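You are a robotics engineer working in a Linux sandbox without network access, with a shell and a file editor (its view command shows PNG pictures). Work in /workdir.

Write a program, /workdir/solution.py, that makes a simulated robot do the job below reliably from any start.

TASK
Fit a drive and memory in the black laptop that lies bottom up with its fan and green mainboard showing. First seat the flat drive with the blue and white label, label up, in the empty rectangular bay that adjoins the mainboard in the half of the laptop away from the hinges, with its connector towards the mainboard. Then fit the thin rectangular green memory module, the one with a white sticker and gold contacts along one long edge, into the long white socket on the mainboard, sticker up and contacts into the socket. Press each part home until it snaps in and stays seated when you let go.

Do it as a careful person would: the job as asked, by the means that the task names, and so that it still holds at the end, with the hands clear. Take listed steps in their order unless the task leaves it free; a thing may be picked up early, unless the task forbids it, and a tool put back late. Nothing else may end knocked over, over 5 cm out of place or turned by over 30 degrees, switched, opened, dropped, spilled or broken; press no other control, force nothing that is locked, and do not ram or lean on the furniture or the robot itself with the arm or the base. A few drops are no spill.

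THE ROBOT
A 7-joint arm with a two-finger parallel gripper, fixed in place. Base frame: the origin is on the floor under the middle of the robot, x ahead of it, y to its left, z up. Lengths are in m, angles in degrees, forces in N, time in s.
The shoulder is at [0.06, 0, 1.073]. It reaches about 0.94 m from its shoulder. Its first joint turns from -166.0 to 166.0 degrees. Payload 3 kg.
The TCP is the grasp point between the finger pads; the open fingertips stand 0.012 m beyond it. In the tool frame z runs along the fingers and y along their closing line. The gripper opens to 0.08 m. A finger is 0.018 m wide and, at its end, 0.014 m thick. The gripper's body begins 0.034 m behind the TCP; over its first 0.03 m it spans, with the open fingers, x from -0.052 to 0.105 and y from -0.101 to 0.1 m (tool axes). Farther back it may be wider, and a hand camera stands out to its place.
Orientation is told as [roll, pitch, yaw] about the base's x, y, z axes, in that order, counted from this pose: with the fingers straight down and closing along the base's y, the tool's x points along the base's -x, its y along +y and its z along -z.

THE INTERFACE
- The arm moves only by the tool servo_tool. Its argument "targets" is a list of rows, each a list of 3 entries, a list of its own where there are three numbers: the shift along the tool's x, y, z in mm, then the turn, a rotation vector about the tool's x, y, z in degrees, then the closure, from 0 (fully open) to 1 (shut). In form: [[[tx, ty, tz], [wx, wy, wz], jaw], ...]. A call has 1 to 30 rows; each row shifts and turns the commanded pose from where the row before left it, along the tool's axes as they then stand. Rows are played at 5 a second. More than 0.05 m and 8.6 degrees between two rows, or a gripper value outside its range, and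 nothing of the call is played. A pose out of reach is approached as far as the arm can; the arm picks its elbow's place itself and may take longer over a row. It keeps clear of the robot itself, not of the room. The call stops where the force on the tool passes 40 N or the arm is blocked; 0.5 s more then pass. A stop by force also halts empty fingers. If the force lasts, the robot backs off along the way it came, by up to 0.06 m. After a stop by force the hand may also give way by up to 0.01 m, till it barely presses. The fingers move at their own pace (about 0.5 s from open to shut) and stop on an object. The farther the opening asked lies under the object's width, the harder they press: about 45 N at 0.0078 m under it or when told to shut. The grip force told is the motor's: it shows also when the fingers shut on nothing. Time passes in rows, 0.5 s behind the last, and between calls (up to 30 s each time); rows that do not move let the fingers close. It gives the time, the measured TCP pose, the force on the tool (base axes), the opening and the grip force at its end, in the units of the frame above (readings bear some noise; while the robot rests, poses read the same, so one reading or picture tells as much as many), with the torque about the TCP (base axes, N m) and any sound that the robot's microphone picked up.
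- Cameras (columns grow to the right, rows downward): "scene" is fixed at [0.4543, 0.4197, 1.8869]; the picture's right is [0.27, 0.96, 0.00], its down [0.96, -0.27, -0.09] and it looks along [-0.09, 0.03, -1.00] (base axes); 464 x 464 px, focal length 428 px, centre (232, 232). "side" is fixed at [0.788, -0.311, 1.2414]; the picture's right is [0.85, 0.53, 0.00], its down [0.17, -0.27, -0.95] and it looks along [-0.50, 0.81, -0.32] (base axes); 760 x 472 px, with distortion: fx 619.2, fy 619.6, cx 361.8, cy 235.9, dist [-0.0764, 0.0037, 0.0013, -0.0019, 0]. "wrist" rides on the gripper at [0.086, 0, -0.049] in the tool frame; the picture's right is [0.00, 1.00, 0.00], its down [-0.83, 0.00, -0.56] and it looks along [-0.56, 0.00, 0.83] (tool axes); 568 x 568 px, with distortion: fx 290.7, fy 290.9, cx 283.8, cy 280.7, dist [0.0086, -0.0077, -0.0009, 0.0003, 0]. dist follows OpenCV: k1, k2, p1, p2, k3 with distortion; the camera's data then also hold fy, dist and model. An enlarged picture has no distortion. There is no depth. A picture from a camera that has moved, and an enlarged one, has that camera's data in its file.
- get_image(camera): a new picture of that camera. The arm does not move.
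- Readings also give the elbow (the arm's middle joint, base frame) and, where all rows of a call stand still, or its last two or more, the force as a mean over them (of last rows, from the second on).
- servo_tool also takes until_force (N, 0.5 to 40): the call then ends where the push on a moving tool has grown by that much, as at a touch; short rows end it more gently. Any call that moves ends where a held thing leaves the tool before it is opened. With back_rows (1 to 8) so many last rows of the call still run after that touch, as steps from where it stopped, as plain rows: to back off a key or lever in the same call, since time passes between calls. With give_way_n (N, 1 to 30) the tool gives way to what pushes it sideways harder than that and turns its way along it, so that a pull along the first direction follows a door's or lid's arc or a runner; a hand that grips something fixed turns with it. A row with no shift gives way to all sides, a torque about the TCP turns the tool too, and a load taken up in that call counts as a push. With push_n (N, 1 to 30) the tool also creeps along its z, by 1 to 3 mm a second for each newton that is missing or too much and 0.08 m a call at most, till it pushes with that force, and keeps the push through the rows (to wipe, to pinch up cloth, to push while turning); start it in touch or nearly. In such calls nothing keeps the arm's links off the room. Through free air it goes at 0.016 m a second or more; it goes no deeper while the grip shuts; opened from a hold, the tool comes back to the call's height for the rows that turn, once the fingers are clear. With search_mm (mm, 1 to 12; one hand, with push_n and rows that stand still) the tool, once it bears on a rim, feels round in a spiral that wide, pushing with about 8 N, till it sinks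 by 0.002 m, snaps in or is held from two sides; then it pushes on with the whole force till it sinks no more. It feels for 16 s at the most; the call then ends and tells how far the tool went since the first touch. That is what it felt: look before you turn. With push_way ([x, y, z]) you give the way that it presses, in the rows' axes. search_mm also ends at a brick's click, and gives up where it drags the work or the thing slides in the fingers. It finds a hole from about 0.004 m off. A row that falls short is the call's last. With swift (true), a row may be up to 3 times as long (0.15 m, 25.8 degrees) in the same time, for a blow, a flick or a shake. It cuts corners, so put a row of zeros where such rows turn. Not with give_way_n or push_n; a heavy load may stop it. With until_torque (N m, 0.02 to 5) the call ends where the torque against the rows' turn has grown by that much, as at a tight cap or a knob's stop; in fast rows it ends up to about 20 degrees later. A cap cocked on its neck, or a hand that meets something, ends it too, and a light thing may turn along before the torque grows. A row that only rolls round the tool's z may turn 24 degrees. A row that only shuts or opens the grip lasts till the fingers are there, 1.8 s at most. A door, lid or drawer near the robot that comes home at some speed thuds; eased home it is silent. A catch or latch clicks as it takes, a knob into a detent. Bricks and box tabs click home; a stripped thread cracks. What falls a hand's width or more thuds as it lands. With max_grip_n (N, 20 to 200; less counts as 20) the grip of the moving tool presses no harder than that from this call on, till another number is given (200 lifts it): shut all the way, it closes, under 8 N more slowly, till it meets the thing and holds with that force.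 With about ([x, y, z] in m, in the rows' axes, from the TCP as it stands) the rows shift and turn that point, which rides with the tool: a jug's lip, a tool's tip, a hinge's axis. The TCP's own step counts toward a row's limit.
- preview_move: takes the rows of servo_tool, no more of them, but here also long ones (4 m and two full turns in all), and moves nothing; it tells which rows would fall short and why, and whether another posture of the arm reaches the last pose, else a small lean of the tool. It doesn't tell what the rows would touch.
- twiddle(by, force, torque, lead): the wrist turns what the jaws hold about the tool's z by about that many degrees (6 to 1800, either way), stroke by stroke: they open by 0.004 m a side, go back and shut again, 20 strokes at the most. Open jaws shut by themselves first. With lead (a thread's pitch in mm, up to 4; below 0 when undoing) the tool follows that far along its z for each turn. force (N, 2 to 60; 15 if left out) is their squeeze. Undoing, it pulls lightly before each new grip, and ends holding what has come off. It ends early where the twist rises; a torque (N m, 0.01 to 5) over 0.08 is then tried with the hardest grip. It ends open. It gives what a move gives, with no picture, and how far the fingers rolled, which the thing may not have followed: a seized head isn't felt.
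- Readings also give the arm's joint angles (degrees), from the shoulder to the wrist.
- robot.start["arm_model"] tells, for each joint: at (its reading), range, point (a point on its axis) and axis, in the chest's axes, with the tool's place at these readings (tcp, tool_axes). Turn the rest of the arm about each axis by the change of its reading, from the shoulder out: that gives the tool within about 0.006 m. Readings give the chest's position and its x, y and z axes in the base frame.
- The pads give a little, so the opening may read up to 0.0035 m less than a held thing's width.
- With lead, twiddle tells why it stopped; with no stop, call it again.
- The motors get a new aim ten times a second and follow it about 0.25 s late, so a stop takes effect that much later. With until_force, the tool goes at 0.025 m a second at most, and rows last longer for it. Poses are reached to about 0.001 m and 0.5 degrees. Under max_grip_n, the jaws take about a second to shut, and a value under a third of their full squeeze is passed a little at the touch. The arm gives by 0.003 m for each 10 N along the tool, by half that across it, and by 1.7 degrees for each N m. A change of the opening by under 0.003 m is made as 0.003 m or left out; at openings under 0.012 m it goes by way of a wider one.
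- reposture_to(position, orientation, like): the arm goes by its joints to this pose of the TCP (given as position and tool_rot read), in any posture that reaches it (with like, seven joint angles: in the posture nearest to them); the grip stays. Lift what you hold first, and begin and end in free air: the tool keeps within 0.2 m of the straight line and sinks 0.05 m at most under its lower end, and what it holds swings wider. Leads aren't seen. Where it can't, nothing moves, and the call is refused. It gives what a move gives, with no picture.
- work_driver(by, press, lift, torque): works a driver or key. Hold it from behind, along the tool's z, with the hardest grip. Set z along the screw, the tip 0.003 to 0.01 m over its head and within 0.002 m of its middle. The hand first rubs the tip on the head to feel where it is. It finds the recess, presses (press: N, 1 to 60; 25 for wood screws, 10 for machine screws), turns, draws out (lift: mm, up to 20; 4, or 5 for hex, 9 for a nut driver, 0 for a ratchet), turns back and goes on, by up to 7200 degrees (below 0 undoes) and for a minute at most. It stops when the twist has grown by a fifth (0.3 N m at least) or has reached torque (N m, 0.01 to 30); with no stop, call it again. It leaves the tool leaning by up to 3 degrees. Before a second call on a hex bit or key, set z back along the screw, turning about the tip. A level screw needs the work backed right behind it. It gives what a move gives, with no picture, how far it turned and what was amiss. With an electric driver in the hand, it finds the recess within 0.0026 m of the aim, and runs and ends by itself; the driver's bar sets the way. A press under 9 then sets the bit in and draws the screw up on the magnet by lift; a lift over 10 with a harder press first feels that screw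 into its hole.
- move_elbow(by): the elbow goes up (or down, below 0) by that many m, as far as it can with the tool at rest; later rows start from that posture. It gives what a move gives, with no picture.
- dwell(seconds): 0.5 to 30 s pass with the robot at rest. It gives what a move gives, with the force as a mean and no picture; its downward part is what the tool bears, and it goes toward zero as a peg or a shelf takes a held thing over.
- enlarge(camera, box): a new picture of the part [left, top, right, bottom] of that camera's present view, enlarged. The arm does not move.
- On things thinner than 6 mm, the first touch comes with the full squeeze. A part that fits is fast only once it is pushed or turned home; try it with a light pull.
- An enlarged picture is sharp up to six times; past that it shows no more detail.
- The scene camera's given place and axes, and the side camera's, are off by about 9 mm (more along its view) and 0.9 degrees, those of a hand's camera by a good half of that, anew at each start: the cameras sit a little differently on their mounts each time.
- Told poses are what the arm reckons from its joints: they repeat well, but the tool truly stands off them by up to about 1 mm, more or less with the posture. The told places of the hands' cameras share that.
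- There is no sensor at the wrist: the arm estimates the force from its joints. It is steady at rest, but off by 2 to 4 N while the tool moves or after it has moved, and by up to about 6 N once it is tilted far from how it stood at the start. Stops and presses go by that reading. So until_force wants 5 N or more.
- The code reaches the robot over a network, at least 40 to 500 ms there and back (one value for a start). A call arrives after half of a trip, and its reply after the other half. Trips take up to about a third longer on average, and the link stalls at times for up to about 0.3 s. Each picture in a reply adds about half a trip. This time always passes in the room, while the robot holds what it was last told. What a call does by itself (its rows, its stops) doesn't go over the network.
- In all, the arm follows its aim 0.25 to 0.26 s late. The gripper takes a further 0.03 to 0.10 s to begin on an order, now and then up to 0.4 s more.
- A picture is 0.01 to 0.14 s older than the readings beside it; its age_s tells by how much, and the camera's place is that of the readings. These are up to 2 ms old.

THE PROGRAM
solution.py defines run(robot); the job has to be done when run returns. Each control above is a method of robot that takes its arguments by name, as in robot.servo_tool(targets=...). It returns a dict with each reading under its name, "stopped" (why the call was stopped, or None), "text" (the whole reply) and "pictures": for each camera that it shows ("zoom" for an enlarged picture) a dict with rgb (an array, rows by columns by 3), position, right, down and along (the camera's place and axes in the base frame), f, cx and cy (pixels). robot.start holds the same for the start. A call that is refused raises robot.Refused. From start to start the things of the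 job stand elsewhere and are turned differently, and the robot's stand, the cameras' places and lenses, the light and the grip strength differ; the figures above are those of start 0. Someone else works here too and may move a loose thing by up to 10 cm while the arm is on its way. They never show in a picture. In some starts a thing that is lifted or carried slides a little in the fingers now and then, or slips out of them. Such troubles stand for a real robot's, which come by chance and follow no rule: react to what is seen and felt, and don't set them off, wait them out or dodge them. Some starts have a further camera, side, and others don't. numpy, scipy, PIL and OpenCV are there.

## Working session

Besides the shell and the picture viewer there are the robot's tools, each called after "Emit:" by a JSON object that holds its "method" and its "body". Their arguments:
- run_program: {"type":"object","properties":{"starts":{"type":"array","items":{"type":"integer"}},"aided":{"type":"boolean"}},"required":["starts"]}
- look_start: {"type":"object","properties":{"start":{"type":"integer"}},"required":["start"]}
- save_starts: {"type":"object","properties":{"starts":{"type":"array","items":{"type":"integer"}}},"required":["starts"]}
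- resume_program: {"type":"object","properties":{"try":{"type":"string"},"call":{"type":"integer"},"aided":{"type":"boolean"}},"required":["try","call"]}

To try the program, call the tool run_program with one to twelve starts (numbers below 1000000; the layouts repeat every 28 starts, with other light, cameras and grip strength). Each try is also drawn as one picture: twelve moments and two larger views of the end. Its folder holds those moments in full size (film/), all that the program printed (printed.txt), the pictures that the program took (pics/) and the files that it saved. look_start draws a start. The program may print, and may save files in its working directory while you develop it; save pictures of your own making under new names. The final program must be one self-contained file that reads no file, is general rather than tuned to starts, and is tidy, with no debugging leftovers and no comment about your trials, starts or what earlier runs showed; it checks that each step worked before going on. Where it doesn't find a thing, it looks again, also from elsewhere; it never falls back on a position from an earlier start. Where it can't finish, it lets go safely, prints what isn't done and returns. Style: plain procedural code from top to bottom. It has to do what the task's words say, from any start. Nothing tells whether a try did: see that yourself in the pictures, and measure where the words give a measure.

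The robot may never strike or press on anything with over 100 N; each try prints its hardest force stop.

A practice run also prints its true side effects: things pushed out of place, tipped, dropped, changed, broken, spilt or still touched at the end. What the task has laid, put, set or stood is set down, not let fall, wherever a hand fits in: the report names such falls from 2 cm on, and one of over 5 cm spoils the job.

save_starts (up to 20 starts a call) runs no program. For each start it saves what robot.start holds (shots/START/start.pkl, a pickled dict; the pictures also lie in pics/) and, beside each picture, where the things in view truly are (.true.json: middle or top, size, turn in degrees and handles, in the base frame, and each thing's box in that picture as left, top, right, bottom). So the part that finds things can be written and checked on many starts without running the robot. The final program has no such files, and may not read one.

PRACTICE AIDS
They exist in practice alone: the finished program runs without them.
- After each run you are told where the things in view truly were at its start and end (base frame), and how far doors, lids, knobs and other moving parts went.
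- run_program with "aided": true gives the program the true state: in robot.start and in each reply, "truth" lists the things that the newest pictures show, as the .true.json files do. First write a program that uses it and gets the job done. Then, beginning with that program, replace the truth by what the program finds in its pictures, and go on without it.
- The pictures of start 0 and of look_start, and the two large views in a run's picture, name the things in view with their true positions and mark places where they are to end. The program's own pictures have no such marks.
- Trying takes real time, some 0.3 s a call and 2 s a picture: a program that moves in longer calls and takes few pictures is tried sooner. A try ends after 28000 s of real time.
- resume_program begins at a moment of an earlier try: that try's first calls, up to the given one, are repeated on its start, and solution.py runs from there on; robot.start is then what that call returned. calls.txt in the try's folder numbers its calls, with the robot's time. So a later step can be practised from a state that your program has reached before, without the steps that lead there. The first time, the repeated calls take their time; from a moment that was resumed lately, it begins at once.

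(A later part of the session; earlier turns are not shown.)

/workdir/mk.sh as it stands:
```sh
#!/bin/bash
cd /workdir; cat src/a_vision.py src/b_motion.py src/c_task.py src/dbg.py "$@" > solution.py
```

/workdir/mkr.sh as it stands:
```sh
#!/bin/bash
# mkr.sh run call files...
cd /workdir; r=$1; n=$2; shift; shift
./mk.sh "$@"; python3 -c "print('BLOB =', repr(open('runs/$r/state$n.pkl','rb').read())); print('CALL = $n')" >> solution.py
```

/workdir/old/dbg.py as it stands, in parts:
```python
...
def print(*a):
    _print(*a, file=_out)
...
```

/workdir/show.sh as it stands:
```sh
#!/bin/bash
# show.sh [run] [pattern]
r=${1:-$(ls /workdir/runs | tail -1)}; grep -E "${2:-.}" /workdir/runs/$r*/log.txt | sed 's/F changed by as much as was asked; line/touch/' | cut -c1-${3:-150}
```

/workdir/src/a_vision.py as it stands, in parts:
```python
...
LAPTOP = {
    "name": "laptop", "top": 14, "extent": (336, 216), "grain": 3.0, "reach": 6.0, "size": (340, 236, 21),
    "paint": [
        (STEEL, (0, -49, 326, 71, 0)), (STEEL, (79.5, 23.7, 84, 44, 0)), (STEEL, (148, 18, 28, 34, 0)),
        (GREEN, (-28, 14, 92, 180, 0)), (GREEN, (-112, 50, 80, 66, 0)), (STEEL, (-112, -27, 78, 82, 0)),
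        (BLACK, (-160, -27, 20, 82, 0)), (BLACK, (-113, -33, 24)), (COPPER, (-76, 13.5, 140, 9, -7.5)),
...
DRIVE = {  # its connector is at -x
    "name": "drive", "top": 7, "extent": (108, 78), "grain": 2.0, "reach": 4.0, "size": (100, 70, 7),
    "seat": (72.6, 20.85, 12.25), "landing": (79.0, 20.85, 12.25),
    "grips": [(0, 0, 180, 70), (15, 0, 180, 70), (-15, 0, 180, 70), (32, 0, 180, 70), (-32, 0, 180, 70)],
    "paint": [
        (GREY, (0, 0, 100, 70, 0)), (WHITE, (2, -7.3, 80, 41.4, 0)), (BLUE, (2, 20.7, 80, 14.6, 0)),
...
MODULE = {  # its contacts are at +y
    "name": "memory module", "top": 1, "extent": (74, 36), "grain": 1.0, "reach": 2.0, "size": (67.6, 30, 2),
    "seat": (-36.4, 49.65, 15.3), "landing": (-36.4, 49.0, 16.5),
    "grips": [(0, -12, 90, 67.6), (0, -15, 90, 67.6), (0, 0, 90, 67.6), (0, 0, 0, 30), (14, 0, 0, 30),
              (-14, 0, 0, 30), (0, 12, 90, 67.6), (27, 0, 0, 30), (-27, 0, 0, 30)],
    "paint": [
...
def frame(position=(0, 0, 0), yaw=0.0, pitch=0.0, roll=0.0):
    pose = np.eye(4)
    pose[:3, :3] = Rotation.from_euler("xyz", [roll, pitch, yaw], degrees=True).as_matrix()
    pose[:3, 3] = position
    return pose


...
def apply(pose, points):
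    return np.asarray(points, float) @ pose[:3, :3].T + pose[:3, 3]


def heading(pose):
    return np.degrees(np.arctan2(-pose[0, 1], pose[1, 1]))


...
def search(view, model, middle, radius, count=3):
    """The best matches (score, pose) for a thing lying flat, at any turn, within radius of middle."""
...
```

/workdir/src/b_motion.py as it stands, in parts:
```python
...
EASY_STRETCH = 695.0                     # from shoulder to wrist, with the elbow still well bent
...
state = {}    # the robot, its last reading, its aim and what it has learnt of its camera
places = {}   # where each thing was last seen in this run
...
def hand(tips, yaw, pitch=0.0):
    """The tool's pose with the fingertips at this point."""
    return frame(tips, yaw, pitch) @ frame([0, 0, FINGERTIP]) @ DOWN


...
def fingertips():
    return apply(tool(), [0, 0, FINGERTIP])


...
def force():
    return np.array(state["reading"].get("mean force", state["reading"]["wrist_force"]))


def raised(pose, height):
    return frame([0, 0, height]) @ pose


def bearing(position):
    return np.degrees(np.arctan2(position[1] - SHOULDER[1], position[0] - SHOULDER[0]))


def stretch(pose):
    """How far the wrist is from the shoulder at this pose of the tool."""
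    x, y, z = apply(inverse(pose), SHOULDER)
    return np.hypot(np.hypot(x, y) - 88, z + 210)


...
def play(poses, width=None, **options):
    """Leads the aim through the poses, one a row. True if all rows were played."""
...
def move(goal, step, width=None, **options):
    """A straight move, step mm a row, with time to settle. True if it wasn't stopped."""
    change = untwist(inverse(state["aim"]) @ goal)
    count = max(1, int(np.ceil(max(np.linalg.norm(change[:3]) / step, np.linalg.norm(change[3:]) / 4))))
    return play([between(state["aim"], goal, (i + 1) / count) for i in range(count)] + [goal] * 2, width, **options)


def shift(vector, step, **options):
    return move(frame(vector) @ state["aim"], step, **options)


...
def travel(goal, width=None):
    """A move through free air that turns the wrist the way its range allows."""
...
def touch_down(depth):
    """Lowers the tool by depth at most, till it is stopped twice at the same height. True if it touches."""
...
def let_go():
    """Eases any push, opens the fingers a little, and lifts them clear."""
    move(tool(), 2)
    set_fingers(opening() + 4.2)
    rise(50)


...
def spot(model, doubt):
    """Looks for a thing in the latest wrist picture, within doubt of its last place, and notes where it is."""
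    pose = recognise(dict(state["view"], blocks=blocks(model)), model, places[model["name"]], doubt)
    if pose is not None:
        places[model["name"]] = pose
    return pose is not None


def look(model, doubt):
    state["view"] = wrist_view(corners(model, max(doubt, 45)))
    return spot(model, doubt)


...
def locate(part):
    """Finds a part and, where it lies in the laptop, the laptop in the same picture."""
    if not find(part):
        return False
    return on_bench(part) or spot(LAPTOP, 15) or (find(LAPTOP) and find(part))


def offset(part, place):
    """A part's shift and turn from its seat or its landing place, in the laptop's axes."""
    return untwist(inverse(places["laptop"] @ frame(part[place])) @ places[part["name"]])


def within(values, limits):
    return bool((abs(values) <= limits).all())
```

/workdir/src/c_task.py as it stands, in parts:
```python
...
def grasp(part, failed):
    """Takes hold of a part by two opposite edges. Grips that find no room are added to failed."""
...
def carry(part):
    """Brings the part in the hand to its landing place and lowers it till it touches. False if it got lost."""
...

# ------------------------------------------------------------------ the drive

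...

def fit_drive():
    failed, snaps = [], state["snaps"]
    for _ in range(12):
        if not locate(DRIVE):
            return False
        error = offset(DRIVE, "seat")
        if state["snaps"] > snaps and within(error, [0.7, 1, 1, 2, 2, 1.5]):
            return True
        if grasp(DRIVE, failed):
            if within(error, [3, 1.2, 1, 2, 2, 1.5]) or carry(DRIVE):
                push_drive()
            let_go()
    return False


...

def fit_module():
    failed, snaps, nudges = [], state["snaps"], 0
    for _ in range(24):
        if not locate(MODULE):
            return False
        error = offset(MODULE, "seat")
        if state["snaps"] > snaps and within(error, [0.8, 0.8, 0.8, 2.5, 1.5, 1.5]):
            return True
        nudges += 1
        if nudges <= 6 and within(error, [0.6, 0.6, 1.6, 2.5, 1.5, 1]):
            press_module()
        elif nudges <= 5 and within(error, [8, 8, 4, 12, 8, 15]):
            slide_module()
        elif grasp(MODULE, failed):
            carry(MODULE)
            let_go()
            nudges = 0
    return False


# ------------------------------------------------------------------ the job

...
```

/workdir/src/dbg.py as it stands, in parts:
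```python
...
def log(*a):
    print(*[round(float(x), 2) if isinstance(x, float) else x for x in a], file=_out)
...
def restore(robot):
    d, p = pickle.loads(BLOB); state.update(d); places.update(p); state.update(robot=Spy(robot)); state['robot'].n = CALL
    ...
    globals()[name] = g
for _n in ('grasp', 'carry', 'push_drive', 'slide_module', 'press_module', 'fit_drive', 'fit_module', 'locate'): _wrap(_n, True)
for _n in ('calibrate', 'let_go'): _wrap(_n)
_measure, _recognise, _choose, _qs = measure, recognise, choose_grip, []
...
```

Emit:
{"method": "resume_program", "body": {"try": "017_start23", "call": 40}}

```text
start 23: the program ran to its end; ended at 99 s after 15 calls; force stops 0; side effects: none; picture: runs/018_start23/film.png
truly, at the start (base frame, m): opened laptop middle [0.494, 0.473, 0.814], turned -41.0 degrees; 8 GB memory module middle [0.318, 0.318, 0.801], turned -45.0 degrees; cooling fan middle [0.389, 0.522, 0.814], turned to -0.0 degrees (shut 0.0, open 360.0); laptop lid middle [0.5, 0.479, 0.803], turned to -0.0 degrees (shut 0.0, open 135.0); black aerial lead middle [0.568, 0.407, 0.811]; grey aerial lead middle [0.574, 0.41, 0.811]; clock battery lead middle [0.435, 0.611, 0.818]; clock battery middle [0.406, 0.621, 0.819], turned -41.0 degrees; 480 GB drive middle [0.148, 0.53, 0.803], turned -45.0 degrees; wireless card middle [0.643, 0.293, 0.801], turned -33.0 degrees; usb board middle [0.338, 0.657, 0.803], turned 174.0 degrees
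truly, at the end (base frame, m): opened laptop middle [0.49, 0.477, 0.814], turned -42.0 degrees; 480 GB drive middle [0.559, 0.442, 0.815], turned -42.0 degrees; grey aerial lead middle [0.571, 0.413, 0.811]; black aerial lead middle [0.565, 0.411, 0.811]; laptop lid middle [0.496, 0.483, 0.803], turned to -0.0 degrees (shut 0.0, open 135.0); cooling fan middle [0.385, 0.526, 0.814], turned to -0.0 degrees (shut 0.0, open 360.0); clock battery plug middle [0.448, 0.616, 0.816], turned -42.0 degrees; clock battery lead middle [0.431, 0.615, 0.818]; wireless card middle [0.643, 0.293, 0.801], turned -33.0 degrees; clock battery middle [0.402, 0.624, 0.819], turned -42.0 degrees; small mainboard plug middle [0.752, 0.655, 0.801], turned -13.0 degrees; wide mainboard plug middle [0.78, 0.647, 0.801], turned -29.0 degrees; 8 GB memory module middle [0.318, 0.318, 0.801], turned -45.0 degrees; small screw middle [0.394, 0.7, 0.802], turned 85.0 degrees; power jack board middle [0.474, 0.739, 0.803], turned -113.0 degrees; usb board middle [0.338, 0.657, 0.803], turned 174.0 degrees
truly, parts that move: cooling fan turns from 0 (shut) to 360 (open) degrees: -0 at the start, -0 to -0 on the way, -0 at the end; laptop lid turns from 0 (shut) to 135 (open) degrees: -0 at the start, -0 to -0 on the way, -0 at the end; right top drawer slides from 0 (shut) to 340 (open) mm: 0 at the start, 0 to 0 on the way, 0 at the end
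```

```bash
cd /workdir && ./show.sh | head -40
```

```text
 #41 t78 [72.8 20.2 52.6] [0.1, 0.1, 86.4] F [ 0.5 -0.2  0. ] w0.0 g26 q4 100 q7 -41  
 #42 t80 [73.  20.5 36.1] [0.1, 0.1, 86.4] F [0.4 1.  1.1] w0.0 g26 q4 100 q7 -41  
 #43 t83 [73.2 21.  32. ] [0.1, 0.1, 86.4] F [0.3 0.9 0.4] w0.0 g26 q4 99 q7 -41 touch 
 #44 t84 [73.2 20.9 32. ] [0.1, 0.1, 86.4] F [0.1 0.9 0.2] w0.0 g26 q4 100 q7 -41 touch 
 #45 t86 [73.2 21.  32. ] [0.1, 0.1, 86.4] F [ 0.1 -0.1  3.6] w0.0 g26 q4 100 q7 -41  
 #46 t87 [73.3 21.1 31.9] [0.1, 0.1, 86.4] F [ 0.  -0.8  5.5] w0.0 g26 q4 99 q7 -41  
 #47 t88 [73.3 21.2 31.9] [0.0, 0.0, 86.4] F [-0.  -2.7  9.2] w0.0 g26 q4 99 q7 -41  
 #48 t90 [73.3 21.1 31.9] [0.0, 0.0, 86.4] F [ 0.6 -1.  10.4] w0.0 g26 q4 100 q7 -41  
 #49 t91 [73.2 21.1 31.8] [0.0, 0.0, 86.4] F [ 0.5 -2.6 14.2] w0.0 g26 q4 100 q7 -41  
 #50 t92 [73.3 21.2 31.7] [-0.1, 0.0, 86.4] F [ 0.3 -4.3 18. ] w0.0 g26 q4 99 q7 -41  
 #51 t94 [73.3 21.3 31.7] [-0.1, -0.1, 86.4] F [ 0.2 -5.2 19.7] w0.0 g26 q4 99 q7 -40  
 #52 t95 [73.2 20.7 30.6] [0.0, 0.0, 86.4] F [-0.4 -9.3 23.3] w0.0 g26 q4 99 q7 -41  {'heard': 'snap'}
> locate drive @52
 #53 t97 [72.8 20.1 60. ] [0.1, 0.1, 86.4] F [ 0.5  1.2 -0.5] w0.0 g26 q4 100 q7 -41  
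 #54 t99 [ 57.7  40.2 112.6] [0.0, 0.1, 86.4] F [-0.1  0.1 -0.7] w0.0 g25 q4 94 q7 -40  
see drive #55 q1.00 n1 [ 0.64 -0.16 -0.34 -0.03 -0.15 -0.19] z 811.6 moved 1.7
see laptop #55 q1.00 n1 [-0.31  0.   -0.42 -0.04 -0.02  0.01]
  offset seat [ 0.96 -0.18  0.07  0.   -0.13 -0.2 ]
```

```bash
cd /workdir && sed -i 's/"seat": (72.6, 20.85, 12.25), "landing": (79.0, 20.85, 12.25)/"seat": (73.5, 20.7, 12.3), "landing": (79.0, 20.7, 12.3)/' src/a_vision.py && cat > src/exp5.py <<'E'

def run(robot):
    restore(robot)
    way = -frame(yaw=heading(places["laptop"]))[:3, 0]
    for i in range(4):
        shift(way * 1.7, 1)
        look(DRIVE, 10); spot(LAPTOP, 10); offset(DRIVE, 'seat')
    play([state['aim']] * 20)
    let_go()
    locate(DRIVE); offset(DRIVE, 'seat')
    D = places['drive']; point = apply(D, [0, 0, 7])
    goal = hand(point, bearing(point) + 45)
    travel(raised(goal, 20), width=0); move(raised(goal, 4), 5)
    touch_down(10)
    s = state['snaps']
    for i in range(8):
        shift([0, 0, -2.5], 0.75)
        if state['snaps'] > s or force()[2] > 30: break
    locate(DRIVE); offset(DRIVE, 'seat')
E
./mkr.sh 017_start23 26 src/exp5.py
```

```text
(no output)
```

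Emit:
{"method": "resume_program", "body": {"try": "017_start23", "call": 26}}

```text
start 23: the program ran to its end; ended at 91 s after 24 calls; force stops 0; side effects: none; picture: runs/019_start23/film.png
truly, at the start (base frame, m): opened laptop middle [0.494, 0.473, 0.814], turned -41.0 degrees; 8 GB memory module middle [0.318, 0.318, 0.801], turned -45.0 degrees; cooling fan middle [0.389, 0.522, 0.814], turned to -0.0 degrees (shut 0.0, open 360.0); laptop lid middle [0.5, 0.479, 0.803], turned to -0.0 degrees (shut 0.0, open 135.0); black aerial lead middle [0.568, 0.407, 0.811]; grey aerial lead middle [0.574, 0.41, 0.811]; clock battery lead middle [0.435, 0.611, 0.818]; clock battery middle [0.406, 0.621, 0.819], turned -41.0 degrees; 480 GB drive middle [0.148, 0.53, 0.803], turned -45.0 degrees; wireless card middle [0.643, 0.293, 0.801], turned -33.0 degrees; usb board middle [0.338, 0.657, 0.803], turned 174.0 degrees
truly, at the end (base frame, m): opened laptop middle [0.494, 0.473, 0.814], turned -41.0 degrees; 480 GB drive middle [0.563, 0.439, 0.815], turned -42.0 degrees; grey aerial lead middle [0.574, 0.41, 0.811]; black aerial lead middle [0.568, 0.407, 0.811]; laptop lid middle [0.5, 0.479, 0.803], turned to -0.0 degrees (shut 0.0, open 135.0); cooling fan middle [0.389, 0.522, 0.814], turned to 0.0 degrees (shut 0.0, open 360.0); clock battery plug middle [0.452, 0.612, 0.816], turned -41.0 degrees; wireless card middle [0.643, 0.293, 0.801], turned -33.0 degrees; clock battery lead middle [0.435, 0.611, 0.818]; clock battery middle [0.406, 0.621, 0.819], turned -41.0 degrees; small mainboard plug middle [0.752, 0.655, 0.801], turned -13.0 degrees; wide mainboard plug middle [0.78, 0.647, 0.801], turned -29.0 degrees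; 8 GB memory module middle [0.318, 0.318, 0.801], turned -45.0 degrees; small screw middle [0.394, 0.7, 0.802], turned 85.0 degrees; power jack board middle [0.474, 0.739, 0.803], turned -113.0 degrees; red tester screwdriver middle [0.805, 0.327, 0.811], turned -78.0 degrees
truly, parts that move: cooling fan turns from 0 (shut) to 360 (open) degrees: -0 at the start, -0 to -0 on the way, 0 at the end; laptop lid turns from 0 (shut) to 135 (open) degrees: -0 at the start, -0 to -0 on the way, -0 at the end; right top drawer slides from 0 (shut) to 340 (open) mm: 0 at the start, 0 to 0 on the way, 0 at the end
```

```bash
cd /workdir && ./show.sh "" "#.* t|offset" | head -40
```

```text
 #27 t57 [77.  20.4 25.1] [-0.1, -0.2, 138.1] F [ 1.4  0.7 -0.5] w68.9 g33 q4 99 q7 -89  
  offset seat [ 3.88 -0.33 -0.09  0.34  0.09 -0.1 ]
 #29 t58 [75.2 20.1 25. ] [-0.1, -0.2, 138.1] F [ 2.1  0.1 -1.3] w68.9 g33 q4 99 q7 -89  
  offset seat [ 2.12 -0.43  0.03  0.15  0.03 -0.04]
 #31 t60 [73.3 20.8 24.9] [-0.1, -0.2, 138.1] F [ 0.6 -0.  -0.8] w68.9 g33 q4 99 q7 -88  
  offset seat [ 0.18  0.28  0.08  0.09  0.02 -0.03]
 #33 t61 [72.3 20.5 24.9] [-0.1, -0.1, 138.1] F [ 2.9  0.5 -0.7] w68.9 g33 q4 99 q7 -88  
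  offset seat [-0.41 -0.07  0.09  0.17  0.01 -0.02]
 #35 t66 [72.7 20.6 24.9] [-0.1, -0.1, 138.1] F [ 3.   0.5 -0.5] w68.9 g33 q4 99 q7 -88  
 #36 t67 [72.7 20.6 24.8] [-0.1, -0.2, 138.1] F [ 1.2  0.1 -0.6] w68.9 g32 q4 99 q7 -88  
 #37 t68 [72.7 20.6 24.8] [-0.1, -0.2, 138.1] F [ 0.8 -0.3 -0.7] w72.8 g0 q4 99 q7 -88  
 #38 t71 [73.1 19.8 61.1] [-0.1, -0.2, 138.1] F [ 0.6  1.6 -0.1] w72.8 g0 q4 100 q7 -89  
 #39 t73 [ 52.6  34.4 112.3] [-0.1, 0.2, 106.1] F [ 1.8  1.  -0.9] w72.8 g0 q4 96 q7 -58  
  offset seat [-0.36 -0.15  0.   -0.22 -0.11 -0.04]
 #41 t76 [74.1 20.5 51.3] [0.2, 0.1, 85.9] F [-0.4  1.  -0.1] w0.0 g26 q4 100 q7 -41  
 #42 t78 [73.3 21.2 34.5] [0.2, 0.1, 85.9] F [ 0.8 -0.2  1.5] w0.0 g25 q4 99 q7 -41  
 #43 t80 [73.2 21.  30.7] [0.2, 0.1, 85.9] F [ 0.8 -0.3  1.8] w0.0 g26 q4 99 q7 -41 touch 
 #44 t82 [73.2 21.  30.7] [0.2, 0.1, 85.9] F [0.9 0.2 0.6] w0.0 g26 q4 99 q7 -41 touch 
 #45 t84 [73.2 21.1 30.7] [0.1, 0.1, 85.9] F [ 0.7 -1.2  4.8] w0.0 g26 q4 99 q7 -41  
 #46 t85 [73.2 21.1 30.7] [0.1, 0.0, 85.9] F [ 0.3 -4.  10.4] w0.0 g25 q4 99 q7 -41  
 #47 t87 [73.4 21.2 30.7] [0.1, 0.0, 85.9] F [ 0.5 -5.3 14.2] w0.0 g26 q4 99 q7 -41  {'heard': 'snap'}
 #48 t89 [73.8 21.  61.6] [0.2, 0.1, 85.9] F [ 1.   0.7 -0.2] w0.0 g26 q4 100 q7 -41  
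 #49 t91 [ 58.5  39.9 112.5] [0.2, 0.1, 85.9] F [ 1.   0.1 -0.4] w0.0 g25 q4 94 q7 -40  
  offset seat [ 0.06 -0.05  0.09 -0.08 -0.23 -0.11]
```

```bash
cd /workdir && python3 - <<'E'
s=open('src/c_task.py').read()
a=s.index('# ------------------------------------------------------------------ the drive')
b=s.index('# ------------------------------------------------------------------ the job')
s=s[:a]+'''# ------------------------------------------------------------------ seating

def glide(part, beyond):
    """Moves the hand, level and slowly, by what the part lacks of its seat, and by beyond more."""
    error = offset(part, "seat")
    way = frame(yaw=heading(places["laptop"]))[:3, :2] @ -error[:2]
    distance = np.linalg.norm(way)
    way /= distance + 1e-6
    middle = places[part["name"]][:3, 3]
    change = frame(middle + way * distance, -error[5]) @ frame(-middle)
    goal = apply(change, fingertips()) + way * beyond
    move(change @ state["aim"], 0.8)
    for _ in range(3):
        if (goal - fingertips()) @ way > 0:
            shift(way * 0.7, 0.7)
    places[part["name"]] = change @ places[part["name"]]


def bring(part, failed):
    """Picks a part up, sets it down before its connector, slides it in and lets go."""
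    if not grasp(part, failed):
        return
    if carry(part) and look(part, 10) and spot(LAPTOP, 15) and within(offset(part, "landing"), [2, 2, 1, 4, 2, 2]):
        glide(part, -0.3)
    let_go()


def finger_on(part):
    """Sets the shut fingers lightly on a part, clear of the socket's body. True if they touch it."""
    point = apply(places[part["name"]], [0, -3, part["size"][2]])
    poses = [hand(point, bearing(point), -pitch) for pitch in range(14)]
    goal = next((pose for pose in poses if stretch(pose) < EASY_STRETCH), poses[-1])
    travel(raised(goal, 20), width=0)
    move(raised(goal, 5), 5, until_force=10)
    return touch_down(fingertips()[2] - point[2] + 6) and abs(fingertips()[2] - point[2]) < 3


def nudge(part):
    """Slides a part that lies just beside its seat into it, under a light finger."""
    if finger_on(part):
        shift([0, 0, -1.5], 1)
        glide(part, 0.4)


def press(part):
    """Presses a part down, harder step by step, till it snaps in."""
    if finger_on(part):
        snaps, idle = state["snaps"], force()
        for _ in range(16):
            if state["snaps"] > snaps or np.linalg.norm(force() - idle) > 29 or not shift([0, 0, -1.5], 0.75):
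                break


def fit(part):
    """Looks at how a part lies and does the step that is due, till it has snapped in and lies in its seat."""
    failed, snaps, touches = [], state["snaps"], 0
    for _ in range(24):
        if not locate(part):
            return False
        error = offset(part, "seat")
        if state["snaps"] > snaps and within(error, [0.8, 0.8, 0.8, 2.5, 1.5, 1.5]):
            return True
        touches += 1
        if touches <= 5 and within(error, [0.7, 0.7, 1.7, 2.5, 1.5, 1]):
            press(part)
        elif touches <= 4 and within(error, [8, 8, 4, 12, 8, 15]):
            nudge(part)
        else:
            bring(part, failed)
            touches = 0
    return False


'''+s[b:]
s=s.replace('fit_drive()','fit(DRIVE)').replace('fit_module()','fit(MODULE)')
open('src/c_task.py','w').write(s)
d=open('src/dbg.py').read()
d=d.replace("('grasp', 'carry', 'push_drive', 'slide_module', 'press_module', 'fit_drive', 'fit_module', 'locate')","('grasp', 'carry', 'glide', 'nudge', 'press', 'fit', 'locate')")
open('src/dbg.py','w').write(d)
E
./mk.sh; cat > brief.py <<'E'
#!/usr/bin/env python3
"""brief.py [run prefix]: one compact line per step"""
import sys,glob,re,os
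pre=sys.argv[1] if len(sys.argv)>1 else sorted(os.listdir('/workdir/runs'))[-1][:3]
for d in sorted(glob.glob('/workdir/runs/%s*'%pre),key=lambda p:int(p.split('start')[-1])):
    L=open(d+'/log.txt').read().splitlines(); out=[]; cur=''; qs={}; lastoff=''; lastF=''
    for l in L:
        if l.startswith('> '):
            n=l.split()[1]
            if cur=='locate' and lastoff: out.append(lastoff)
            cur=n; lastoff=''
            if n=='fit': out.append('\n  '+l.split()[2].upper())
            elif n in('nudge','press','carry','glide','calibrate'): out.append(n+l.split()[-1])
        elif l.startswith('grip'): out.append(re.sub(r' bench.*| stretch','',l).replace(', ',','))
        elif 'offset seat' in l:
            v=[float(x) for x in l.split('[')[1].strip(' ]').split()]; lastoff='['+' '.join('%.1f'%x if abs(x)<10 else '%.0f'%x for x in v)+']'
        elif l.startswith('see'):
            p=l.split(); q=float(p[3][1:])
            if 'NONE' in l: out.append('NONE(%s %s %s)'%(p[1],p[2],p[3]))
            else:
                qs.setdefault(p[1],[]).append(q)
                m=re.search(r'moved ([\d.]+)',l)
                if m and float(m.group(1))>(1.6 if cur in('carry','grasp') else 45): out.append('MOVED%s(%s)'%(m.group(1),p[2]))
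                if p[1]=='laptop' and int(p[2][1:])>10:
                    v=[float(x) for x in l.split('[')[1].strip(' ]').split()]
                    if max(map(abs,v))>1.6: out.append('LAPTOP%s%s'%(p[2],[round(x,1) for x in v]))
        elif l.startswith('<'): out.append(l[2:].upper())
        elif 'STOP' in l: out.append(l.split()[0]+' '+('LOST' if 'left the tool' in l else l[l.index('STOP'):][:110]))
        if 'heard' in l: out.append('%s %s F%s'%(l.split()[0],l[l.index('heard')+7:].strip(" '}").upper(), re.sub(r' +',' ',l.split(' F ')[1].split(']')[0])+']' if ' F ' in l else ''))
    if cur=='locate' and lastoff: out.append(lastoff)
    print(os.path.basename(d),' '.join(out),'\n  minq',{k:min(v) for k,v in qs.items()}, open(d+'/printed.txt').read().strip()[-200:][:40])
E
chmod +x brief.py
```

```text
(no output)
```

Emit:
{"method": "run_program", "body": {"starts": [23,6,20]}}

```text
start 23: the program ran to its end; ended at 142 s after 82 calls; force stops 0; side effects: none; picture: runs/020_start23/film.png
truly, at the start (base frame, m): opened laptop middle [0.494, 0.473, 0.814], turned -41.0 degrees; 8 GB memory module middle [0.318, 0.318, 0.801], turned -45.0 degrees; cooling fan middle [0.389, 0.522, 0.814], turned to -0.0 degrees (shut 0.0, open 360.0); laptop lid middle [0.5, 0.479, 0.803], turned to -0.0 degrees (shut 0.0, open 135.0); black aerial lead middle [0.568, 0.407, 0.811]; grey aerial lead middle [0.574, 0.41, 0.811]; clock battery lead middle [0.435, 0.611, 0.818]; clock battery middle [0.406, 0.621, 0.819], turned -41.0 degrees; 480 GB drive middle [0.148, 0.53, 0.803], turned -45.0 degrees; wireless card middle [0.643, 0.293, 0.801], turned -33.0 degrees; usb board middle [0.338, 0.657, 0.803], turned 174.0 degrees
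truly, at the end (base frame, m): opened laptop middle [0.493, 0.475, 0.814], turned -41.0 degrees; 8 GB memory module middle [0.498, 0.535, 0.816], turned -41.0 degrees; clock battery plug middle [0.45, 0.614, 0.816], turned -41.0 degrees; clock battery lead middle [0.433, 0.613, 0.818]; laptop lid middle [0.499, 0.481, 0.803], turned to -0.0 degrees (shut 0.0, open 135.0); 480 GB drive middle [0.562, 0.441, 0.815], turned -41.0 degrees; clock battery middle [0.404, 0.622, 0.819], turned -41.0 degrees; cooling fan middle [0.387, 0.524, 0.814], turned to 0.0 degrees (shut 0.0, open 360.0); grey aerial lead middle [0.573, 0.412, 0.811]; black aerial lead middle [0.567, 0.409, 0.811]; small screw middle [0.394, 0.7, 0.802], turned 85.0 degrees; power jack board middle [0.474, 0.739, 0.803], turned -113.0 degrees; usb board middle [0.338, 0.657, 0.803], turned 174.0 degrees; small screw middle [0.374, 0.757, 0.802], turned 155.0 degrees; small mainboard plug middle [0.752, 0.655, 0.801], turned -13.0 degrees; small screw middle [0.373, 0.783, 0.802], turned 125.0 degrees
truly, parts that move: cooling fan turns from 0 (shut) to 360 (open) degrees: -0 at the start, -0 to -0 on the way, 0 at the end; laptop lid turns from 0 (shut) to 135 (open) degrees: -0 at the start, -0 to -0 on the way, -0 at the end; middle top drawer slides from 0 (shut) to 340 (open) mm: 0 at the start, 0 to 0 on the way, 0 at the end; right top drawer slides from 0 (shut) to 340 (open) mm: 0 at the start, 0 to 0 on the way, 0 at the end
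Done: the drive and the memory module have snapped in and stay seated.

start 6: the program ran to its end; ended at 181 s after 90 calls; force stops 0; side effects: none; picture: runs/020_start6/film.png
truly, at the start (base frame, m): opened laptop middle [0.536, 0.626, 0.814], turned -146.0 degrees; 8 GB memory module middle [0.354, 0.424, 0.801], turned -45.0 degrees; grey aerial lead middle [0.455, 0.565, 0.811]; black aerial lead middle [0.454, 0.571, 0.811]; wireless card middle [0.679, 0.399, 0.801], turned -33.0 degrees; laptop lid middle [0.541, 0.619, 0.803], turned to -0.0 degrees (shut 0.0, open 135.0); 480 GB drive middle [0.184, 0.636, 0.803], turned -45.0 degrees
truly, at the end (base frame, m): opened laptop middle [0.536, 0.627, 0.814], turned -146.0 degrees; 8 GB memory module middle [0.593, 0.606, 0.816], turned -146.0 degrees; laptop lid middle [0.541, 0.62, 0.803], turned to -0.0 degrees (shut 0.0, open 135.0); 480 GB drive middle [0.486, 0.568, 0.815], turned -146.0 degrees; grey aerial lead middle [0.455, 0.565, 0.811]; black aerial lead middle [0.454, 0.571, 0.811]; clock battery plug middle [0.681, 0.633, 0.816], turned -146.0 degrees; clock battery lead middle [0.685, 0.65, 0.818]; cooling fan middle [0.61, 0.717, 0.814], turned to -0.0 degrees (shut 0.0, open 360.0); clock battery middle [0.701, 0.676, 0.819], turned -146.0 degrees; wireless card middle [0.679, 0.399, 0.801], turned -33.0 degrees; small screw middle [0.429, 0.806, 0.802], turned 85.0 degrees; usb board middle [0.373, 0.763, 0.803], turned 174.0 degrees; power jack board middle [0.509, 0.845, 0.803], turned -113.0 degrees; wide mainboard plug middle [0.816, 0.753, 0.801], turned -29.0 degrees; red tester screwdriver middle [0.84, 0.433, 0.811], turned -78.0 degrees
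truly, parts that move: laptop lid turns from 0 (shut) to 135 (open) degrees: -0 at the start, -0 to -0 on the way, -0 at the end; cooling fan turns from 0 (shut) to 360 (open) degrees: -0 at the start, -0 to -0 on the way, -0 at the end; right top drawer slides from 0 (shut) to 340 (open) mm: 0 at the start, 0 to 0 on the way, 0 at the end
Done: the drive and the memory module have snapped in and stay seated.

start 20: the program ran to its end; ended at 273 s after 142 calls; force stops 0; side effects: none; picture: runs/020_start20/film.png
truly, at the start (base frame, m): opened laptop middle [0.603, 0.548, 0.814], turned 116.0 degrees; clock battery middle [0.627, 0.378, 0.819], turned 116.0 degrees; 8 GB memory module middle [0.389, 0.389, 0.801], turned -45.0 degrees; wireless card middle [0.714, 0.363, 0.801], turned -33.0 degrees
truly, at the end (base frame, m): opened laptop middle [0.604, 0.547, 0.814], turned 116.0 degrees; 8 GB memory module middle [0.576, 0.494, 0.816], turned 116.0 degrees; laptop lid middle [0.596, 0.544, 0.803], turned to -0.0 degrees (shut 0.0, open 135.0); 480 GB drive middle [0.554, 0.606, 0.815], turned 115.0 degrees; cooling fan middle [0.682, 0.461, 0.814], turned to 0.0 degrees (shut 0.0, open 360.0); clock battery plug middle [0.589, 0.403, 0.816], turned 116.0 degrees; clock battery lead middle [0.605, 0.397, 0.818]; black aerial lead middle [0.561, 0.637, 0.811]; grey aerial lead middle [0.556, 0.636, 0.811]; clock battery middle [0.628, 0.377, 0.819], turned 116.0 degrees; wireless card middle [0.714, 0.363, 0.801], turned -33.0 degrees; usb board middle [0.409, 0.728, 0.803], turned 174.0 degrees; power jack board middle [0.545, 0.81, 0.803], turned -113.0 degrees; small mainboard plug middle [0.823, 0.726, 0.801],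 turned -13.0 degrees; red tester screwdriver middle [0.876, 0.398, 0.811], turned -78.0 degrees; wide mainboard plug middle [0.851, 0.717, 0.801], turned -29.0 degrees
truly, parts that move: laptop lid turns from 0 (shut) to 135 (open) degrees: -0 at the start, -0 to -0 on the way, -0 at the end; cooling fan turns from 0 (shut) to 360 (open) degrees: -0 at the start, -0 to -0 on the way, 0 at the end; middle top drawer slides from 0 (shut) to 340 (open) mm: 0 at the start, 0 to 0 on the way, 0 at the end; old laptop lid turns from 0 (shut) to 130 (open) degrees: -0 at the start, -0 to -0 on the way, -0 at the end; right top drawer slides from 0 (shut) to 340 (open) mm: 0 at the start, 0 to 0 on the way, 0 at the end
Done: the drive and the memory module have snapped in and stay seated.
```

```bash
cd /workdir && ./brief.py
```

```text
020_start6 calibrate@2 
  DRIVE [212 -227 -12 -0.2 -0.1 101] grip (0,0,180,70) yaw 180 lean 0 wt 11 -64 564 619 carry@20 glide@30 [0.0 -0.1 -0.1 -0.2 0.1 0.1] press@36 #48 SNAP F[ 9. 2.2 25.1] [0.1 -0.0 -0.1 -0.0 0.1 0.1] 
  MEMORY [300 16 -15 0.3 0.3 101] grip (14,0,0,30) yaw -0 lean 7 wt -144 120 426 683 carry@60 NONE(memory #66 q0.49) [0.1 0.0 1.3 0.5 -0.2 0.2] press@74 #86 SNAP F[ 4.1 -1.7 16.9] [0.2 -0.0 0.4 1.9 -0.8 0.0] 
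  minq {'laptop': 0.78, 'drive': 1.0, 'memory': 0.66} Done: the drive and the memory module ha
020_start20 calibrate@2 
  DRIVE [140 304 -13 -0.1 -0.2 -161] grip (0,0,180,70) yaw 180 lean 7 wt 15 -160 551 687 carry@19 #22 LOST CARRY FALSE [5.0 3.2 0.0 0.0 0.0 4.0] nudge@27 glide@32 [4.1 2.0 0.1 0.0 -0.1 3.7] nudge@38 glide@43 [3.2 1.0 0.1 0.1 -0.1 3.5] nudge@50 glide@55 [2.5 0.5 0.1 0.1 -0.0 3.2] nudge@61 #64 SNAP F[-1. -0.6 -1.4] glide@66 [0.9 0.2 0.1 0.0 -0.0 3.1] grip (0,0,180,70) yaw -0 lean 7 wt 23 20 686 687 carry@78 #79 LOST #79 POP F[ 0.5 -0.6 0.3] CARRY FALSE [0.7 0.1 1.1 -0.1 -0.1 -0.8] press@84 #98 SNAP F[-6.8 10.1 21.7] [0.2 -0.0 0.1 0.0 -0.1 -0.6] 
  MEMORY [-15 214 -15 0.2 -0.4 -161] grip (0,-12,90,67.6) yaw 90 lean 0 wt -50 117 413 640 carry@111 NONE(memory #115 q0.59) [0.2 -0.1 0.8 -0.1 -0.4 0.1] press@127 #138 SNAP F[-3.4 4.9 16.7] [0.1 -0.2 -0.3 0.5 -0.4 0.1] 
  minq {'laptop': 0.95, 'drive': 1.0, 'memory': 0.86} Done: the drive and the memory module ha
020_start23 calibrate@2 
  DRIVE [-370 -208 -12 -0.2 0.0 -3.5] grip (0,0,180,70) yaw 180 lean 0 wt 9 53 453 581 carry@19 glide@27 [-0.3 -0.1 0.0 -0.2 -0.1 -0.1] press@33 #42 SNAP F[-0.7 -6.5 14. ] [0.1 -0.0 0.1 -0.0 -0.2 -0.1] 
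  MEMORY [7.6 -282 -16 1.1 0.1 -3.4] grip (0,-12,90,67.6) yaw 90 lean 0 wt -51 -47 311 593 carry@54 LAPTOP#67[-1.7, 0.5, 0.2, 0.1, 0.1, 0.2] [-0.1 -0.2 1.0 -0.1 -0.4 -0.6] press@67 #78 SNAP F[ 1.6 -8.4 19.4] [-0.0 0.1 -0.3 -0.1 -0.5 -0.2] 
  minq {'laptop': 0.85, 'drive': 1.0, 'memory': 0.88} Done: the drive and the memory module ha
```

```bash
cd /workdir && ./show.sh 020_start20 "" 130 | sed -n '/> carry drive @19/,/> nudge drive @38/p;/> nudge drive @61/,/> press drive/p' | grep -v "^see laptop" | cut -c1-135
```

```text
> carry drive @19
 #20 t50 [215.7 324.9  49.8] [0.0, 7.0, 134.9] F [ 0.9 -2.1 -0.2] w68.6 g41 q4 106 q7 -38  
 #21 t57 [94.9 59.3 49.3] [0.1, 6.8, -39.3] F [ 1.5 -1.  -0.2] w68.6 g41 q4 70 q7 88  
 #22 t59 [78.4 21.6 49.5] [-0.1, 6.9, -63.9] F [ 1.  -0.2 -0.1] w0.0 g32 q4 62 q7 109 STOP stopped in row 8: the held thing left t
< carry FALSE
> let_go @22
 #23 t60 [78.6 21.9 49.5] [-0.1, 6.9, -63.9] F [ 1.2 -0.5 -0.1] w0.0 g32 q4 62 q7 109  
 #24 t61 [78.6 21.9 49.5] [-0.1, 6.9, -63.9] F [ 1.3 -0.6 -0.1] w4.0 g0 q4 62 q7 109  
 #25 t63 [78.6 21.6 62.4] [-0.1, 6.9, -63.9] F [ 1.4 -1.8 -0.4] w4.0 g0 q4 62 q7 109  
> locate drive @25
 #26 t66 [ 53.2  25.2 110.7] [0.0, -0.1, -13.9] F [ 0.4 -1.6 -0.2] w4.0 g0 q4 63 q7 64  
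see drive #27 q1.00 n1 [ 5.31  2.86 -0.15 -0.18 -0.07  4.04] z 812.4 moved 3.3
  offset seat [5.04 3.18 0.   0.02 0.02 4.04]
> nudge drive @27
 #28 t71 [78.8 21.1 51.8] [0.3, -1.1, 51.1] F [ 1.1 -1.6 -0.2] w0.0 g32 q4 58 q7 4  
 #29 t73 [78.9 21.2 36.4] [0.3, -1.1, 51.1] F [ 0.3 -1.9 -0.3] w0.0 g32 q4 58 q7 4  
 #30 t76 [78.7 21.5 31.7] [0.2, -1.1, 51.1] F [ 0.9 -2.5  0.8] w0.0 g32 q4 57 q7 4 touch 
 #31 t77 [78.7 21.5 31.7] [0.2, -1.0, 51.1] F [ 0.1 -1.2  1.1] w0.0 g32 q4 57 q7 4 touch 
 #32 t79 [78.7 21.4 31.7] [0.2, -1.1, 51.1] F [-0.2 -0.5  3.8] w0.0 g32 q4 57 q7 5  
> glide drive @32
 #33 t82 [73.8 18.  31.6] [-0.1, -0.9, 47.2] F [1.8 1.2 6.2] w0.0 g32 q4 56 q7 8  
 #34 t83 [73.8 18.  31.6] [-0.1, -0.9, 47.2] F [1.8 1.1 6.1] w0.0 g32 q4 56 q7 8  
 #35 t84 [72.9 17.4 31.6] [0.0, -0.9, 47.2] F [2.1 0.8 6.3] w0.0 g32 q4 56 q7 8  
> locate drive @35
 #36 t86 [72.1 17.3 62.2] [-0.1, -0.9, 47.2] F [ 0.4 -1.3 -1.2] w0.0 g32 q4 57 q7 8  
 #37 t88 [ 65.1  33.6 112.9] [0.0, 0.0, 47.2] F [ 0.6 -2.6  0.7] w0.0 g31 q4 64 q7 8  
see drive #38 q1.00 n1 [4.42 2.33 0.08 0.09 0.04 3.75] z 812.5 moved 5.0
  offset seat [ 4.12  1.96  0.07  0.04 -0.05  3.71]
> nudge drive @38
> nudge drive @61
 #62 t130 [75.2 19.  51.2] [0.1, -2.0, 50.6] F [ 0.4 -1.5 -0.2] w0.0 g32 q4 59 q7 5  
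 #63 t132 [75.1 18.8 36.3] [0.1, -2.0, 50.6] F [ 0.3 -1.5  1.1] w0.0 g32 q4 59 q7 5  
 #64 t135 [75.1 18.4 31.7] [0.1, -2.0, 50.6] F [-1.  -0.6 -1.4] w0.0 g32 q4 59 q7 5 touch {'heard': 'snap'}
 #65 t137 [75.4 19.2 31.6] [0.1, -1.9, 50.6] F [-0.7 -0.1  0. ] w0.0 g32 q4 59 q7 5 touch 
 #66 t138 [75.3 18.9 31.5] [0.1, -2.0, 50.6] F [-0.9 -0.   2.8] w0.0 g32 q4 59 q7 5  
> glide drive @66
 #67 t140 [74.9 18.3 32.1] [0.0, -2.2, 47.7] F [ 2.5 -1.1  3.4] w0.0 g31 q4 59 q7 8  
 #68 t142 [74.9 18.3 32.1] [0.0, -2.2, 47.7] F [ 2.8 -1.1  3.4] w0.0 g32 q4 59 q7 8  
 #69 t143 [73.9 18.5 31.9] [0.0, -2.2, 47.7] F [ 3.8 -0.7  3.5] w0.0 g32 q4 59 q7 8  
 #70 t144 [73.6 18.4 31.9] [0.0, -2.2, 47.7] F [ 3.6 -0.4  3.6] w0.0 g31 q4 59 q7 8  
> locate drive @70
 #71 t146 [71.3 18.4 62. ] [0.0, -2.1, 47.7] F [ 0.7 -1.7 -0.6] w0.0 g32 q4 60 q7 7  
 #72 t148 [ 65.5  34.4 112.9] [0.1, -0.1, 47.7] F [ 1.9 -1.   0.5] w0.0 g32 q4 65 q7 7  
see drive #73 q1.00 n1 [ 0.6  -0.03  0.09  0.06 -0.02  3.15] z 812.4 moved 0.6
  offset seat [ 0.9   0.17  0.09  0.03 -0.03  3.15]
> grasp drive @73
grip (0, 0, 180, 70) yaw -0 lean 7 wt 23 20 stretch 686 687 bench 800.2
 #74 t153 [72.9 21.4 52.3] [-0.2, -7.0, 118.6] F [ 1.4 -3.7  0.8] w73.3 g0 q4 62 q7 -62  
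see drive #75 q1.00 n1 [ 1.21  0.66 -0.23  0.01  0.09  3.12] z 812.1 moved 0.7
 #76 t155 [73.  21.3 33.8] [-0.3, -7.0, 118.6] F [-0.7 -0.  -0.8] w73.3 g0 q4 62 q7 -62  
 #77 t159 [72.7 21.4 23.9] [-0.2, -7.0, 118.6] F [-0.8 -2.9 -0.5] w73.3 g0 q4 62 q7 -62  
 #78 t160 [72.9 21.4 23.8] [-0.2, -7.0, 118.6] F [-0.7 -3.2 -0.5] w69.0 g41 q4 62 q7 -62  
> carry drive @78
 #79 t162 [73.  22.  46.6] [-0.2, -7.0, 118.6] F [ 0.5 -0.6  0.3] w18.2 g0 q4 62 q7 -62 STOP stopped in row 5: the held thing left
< carry FALSE
> let_go @79
 #80 t163 [73.  22.  46.6] [-0.2, -7.0, 118.6] F [ 0.4 -0.6  0.1] w0.0 g28 q4 62 q7 -62  
 #81 t164 [73.  22.  46.5] [-0.2, -7.0, 118.6] F [ 0.5 -0.7  0.1] w4.0 g0 q4 62 q7 -62  
 #82 t166 [73.3 21.9 61.5] [-0.2, -7.0, 118.6] F [ 0.7 -1.7 -1.4] w4.0 g0 q4 62 q7 -62  
> locate drive @82
 #83 t168 [ 88.5  44.  110.4] [0.1, 0.1, 116.1] F [ 1.4 -2.8  0.5] w4.0 g0 q4 63 q7 -55  
see drive #84 q1.00 n1 [ 0.93 -0.19  0.98 -0.07  0.02 -0.92] z 813.3 moved 3.4
  offset seat [ 0.65  0.08  1.13 -0.06 -0.09 -0.79]
> press drive @84
```

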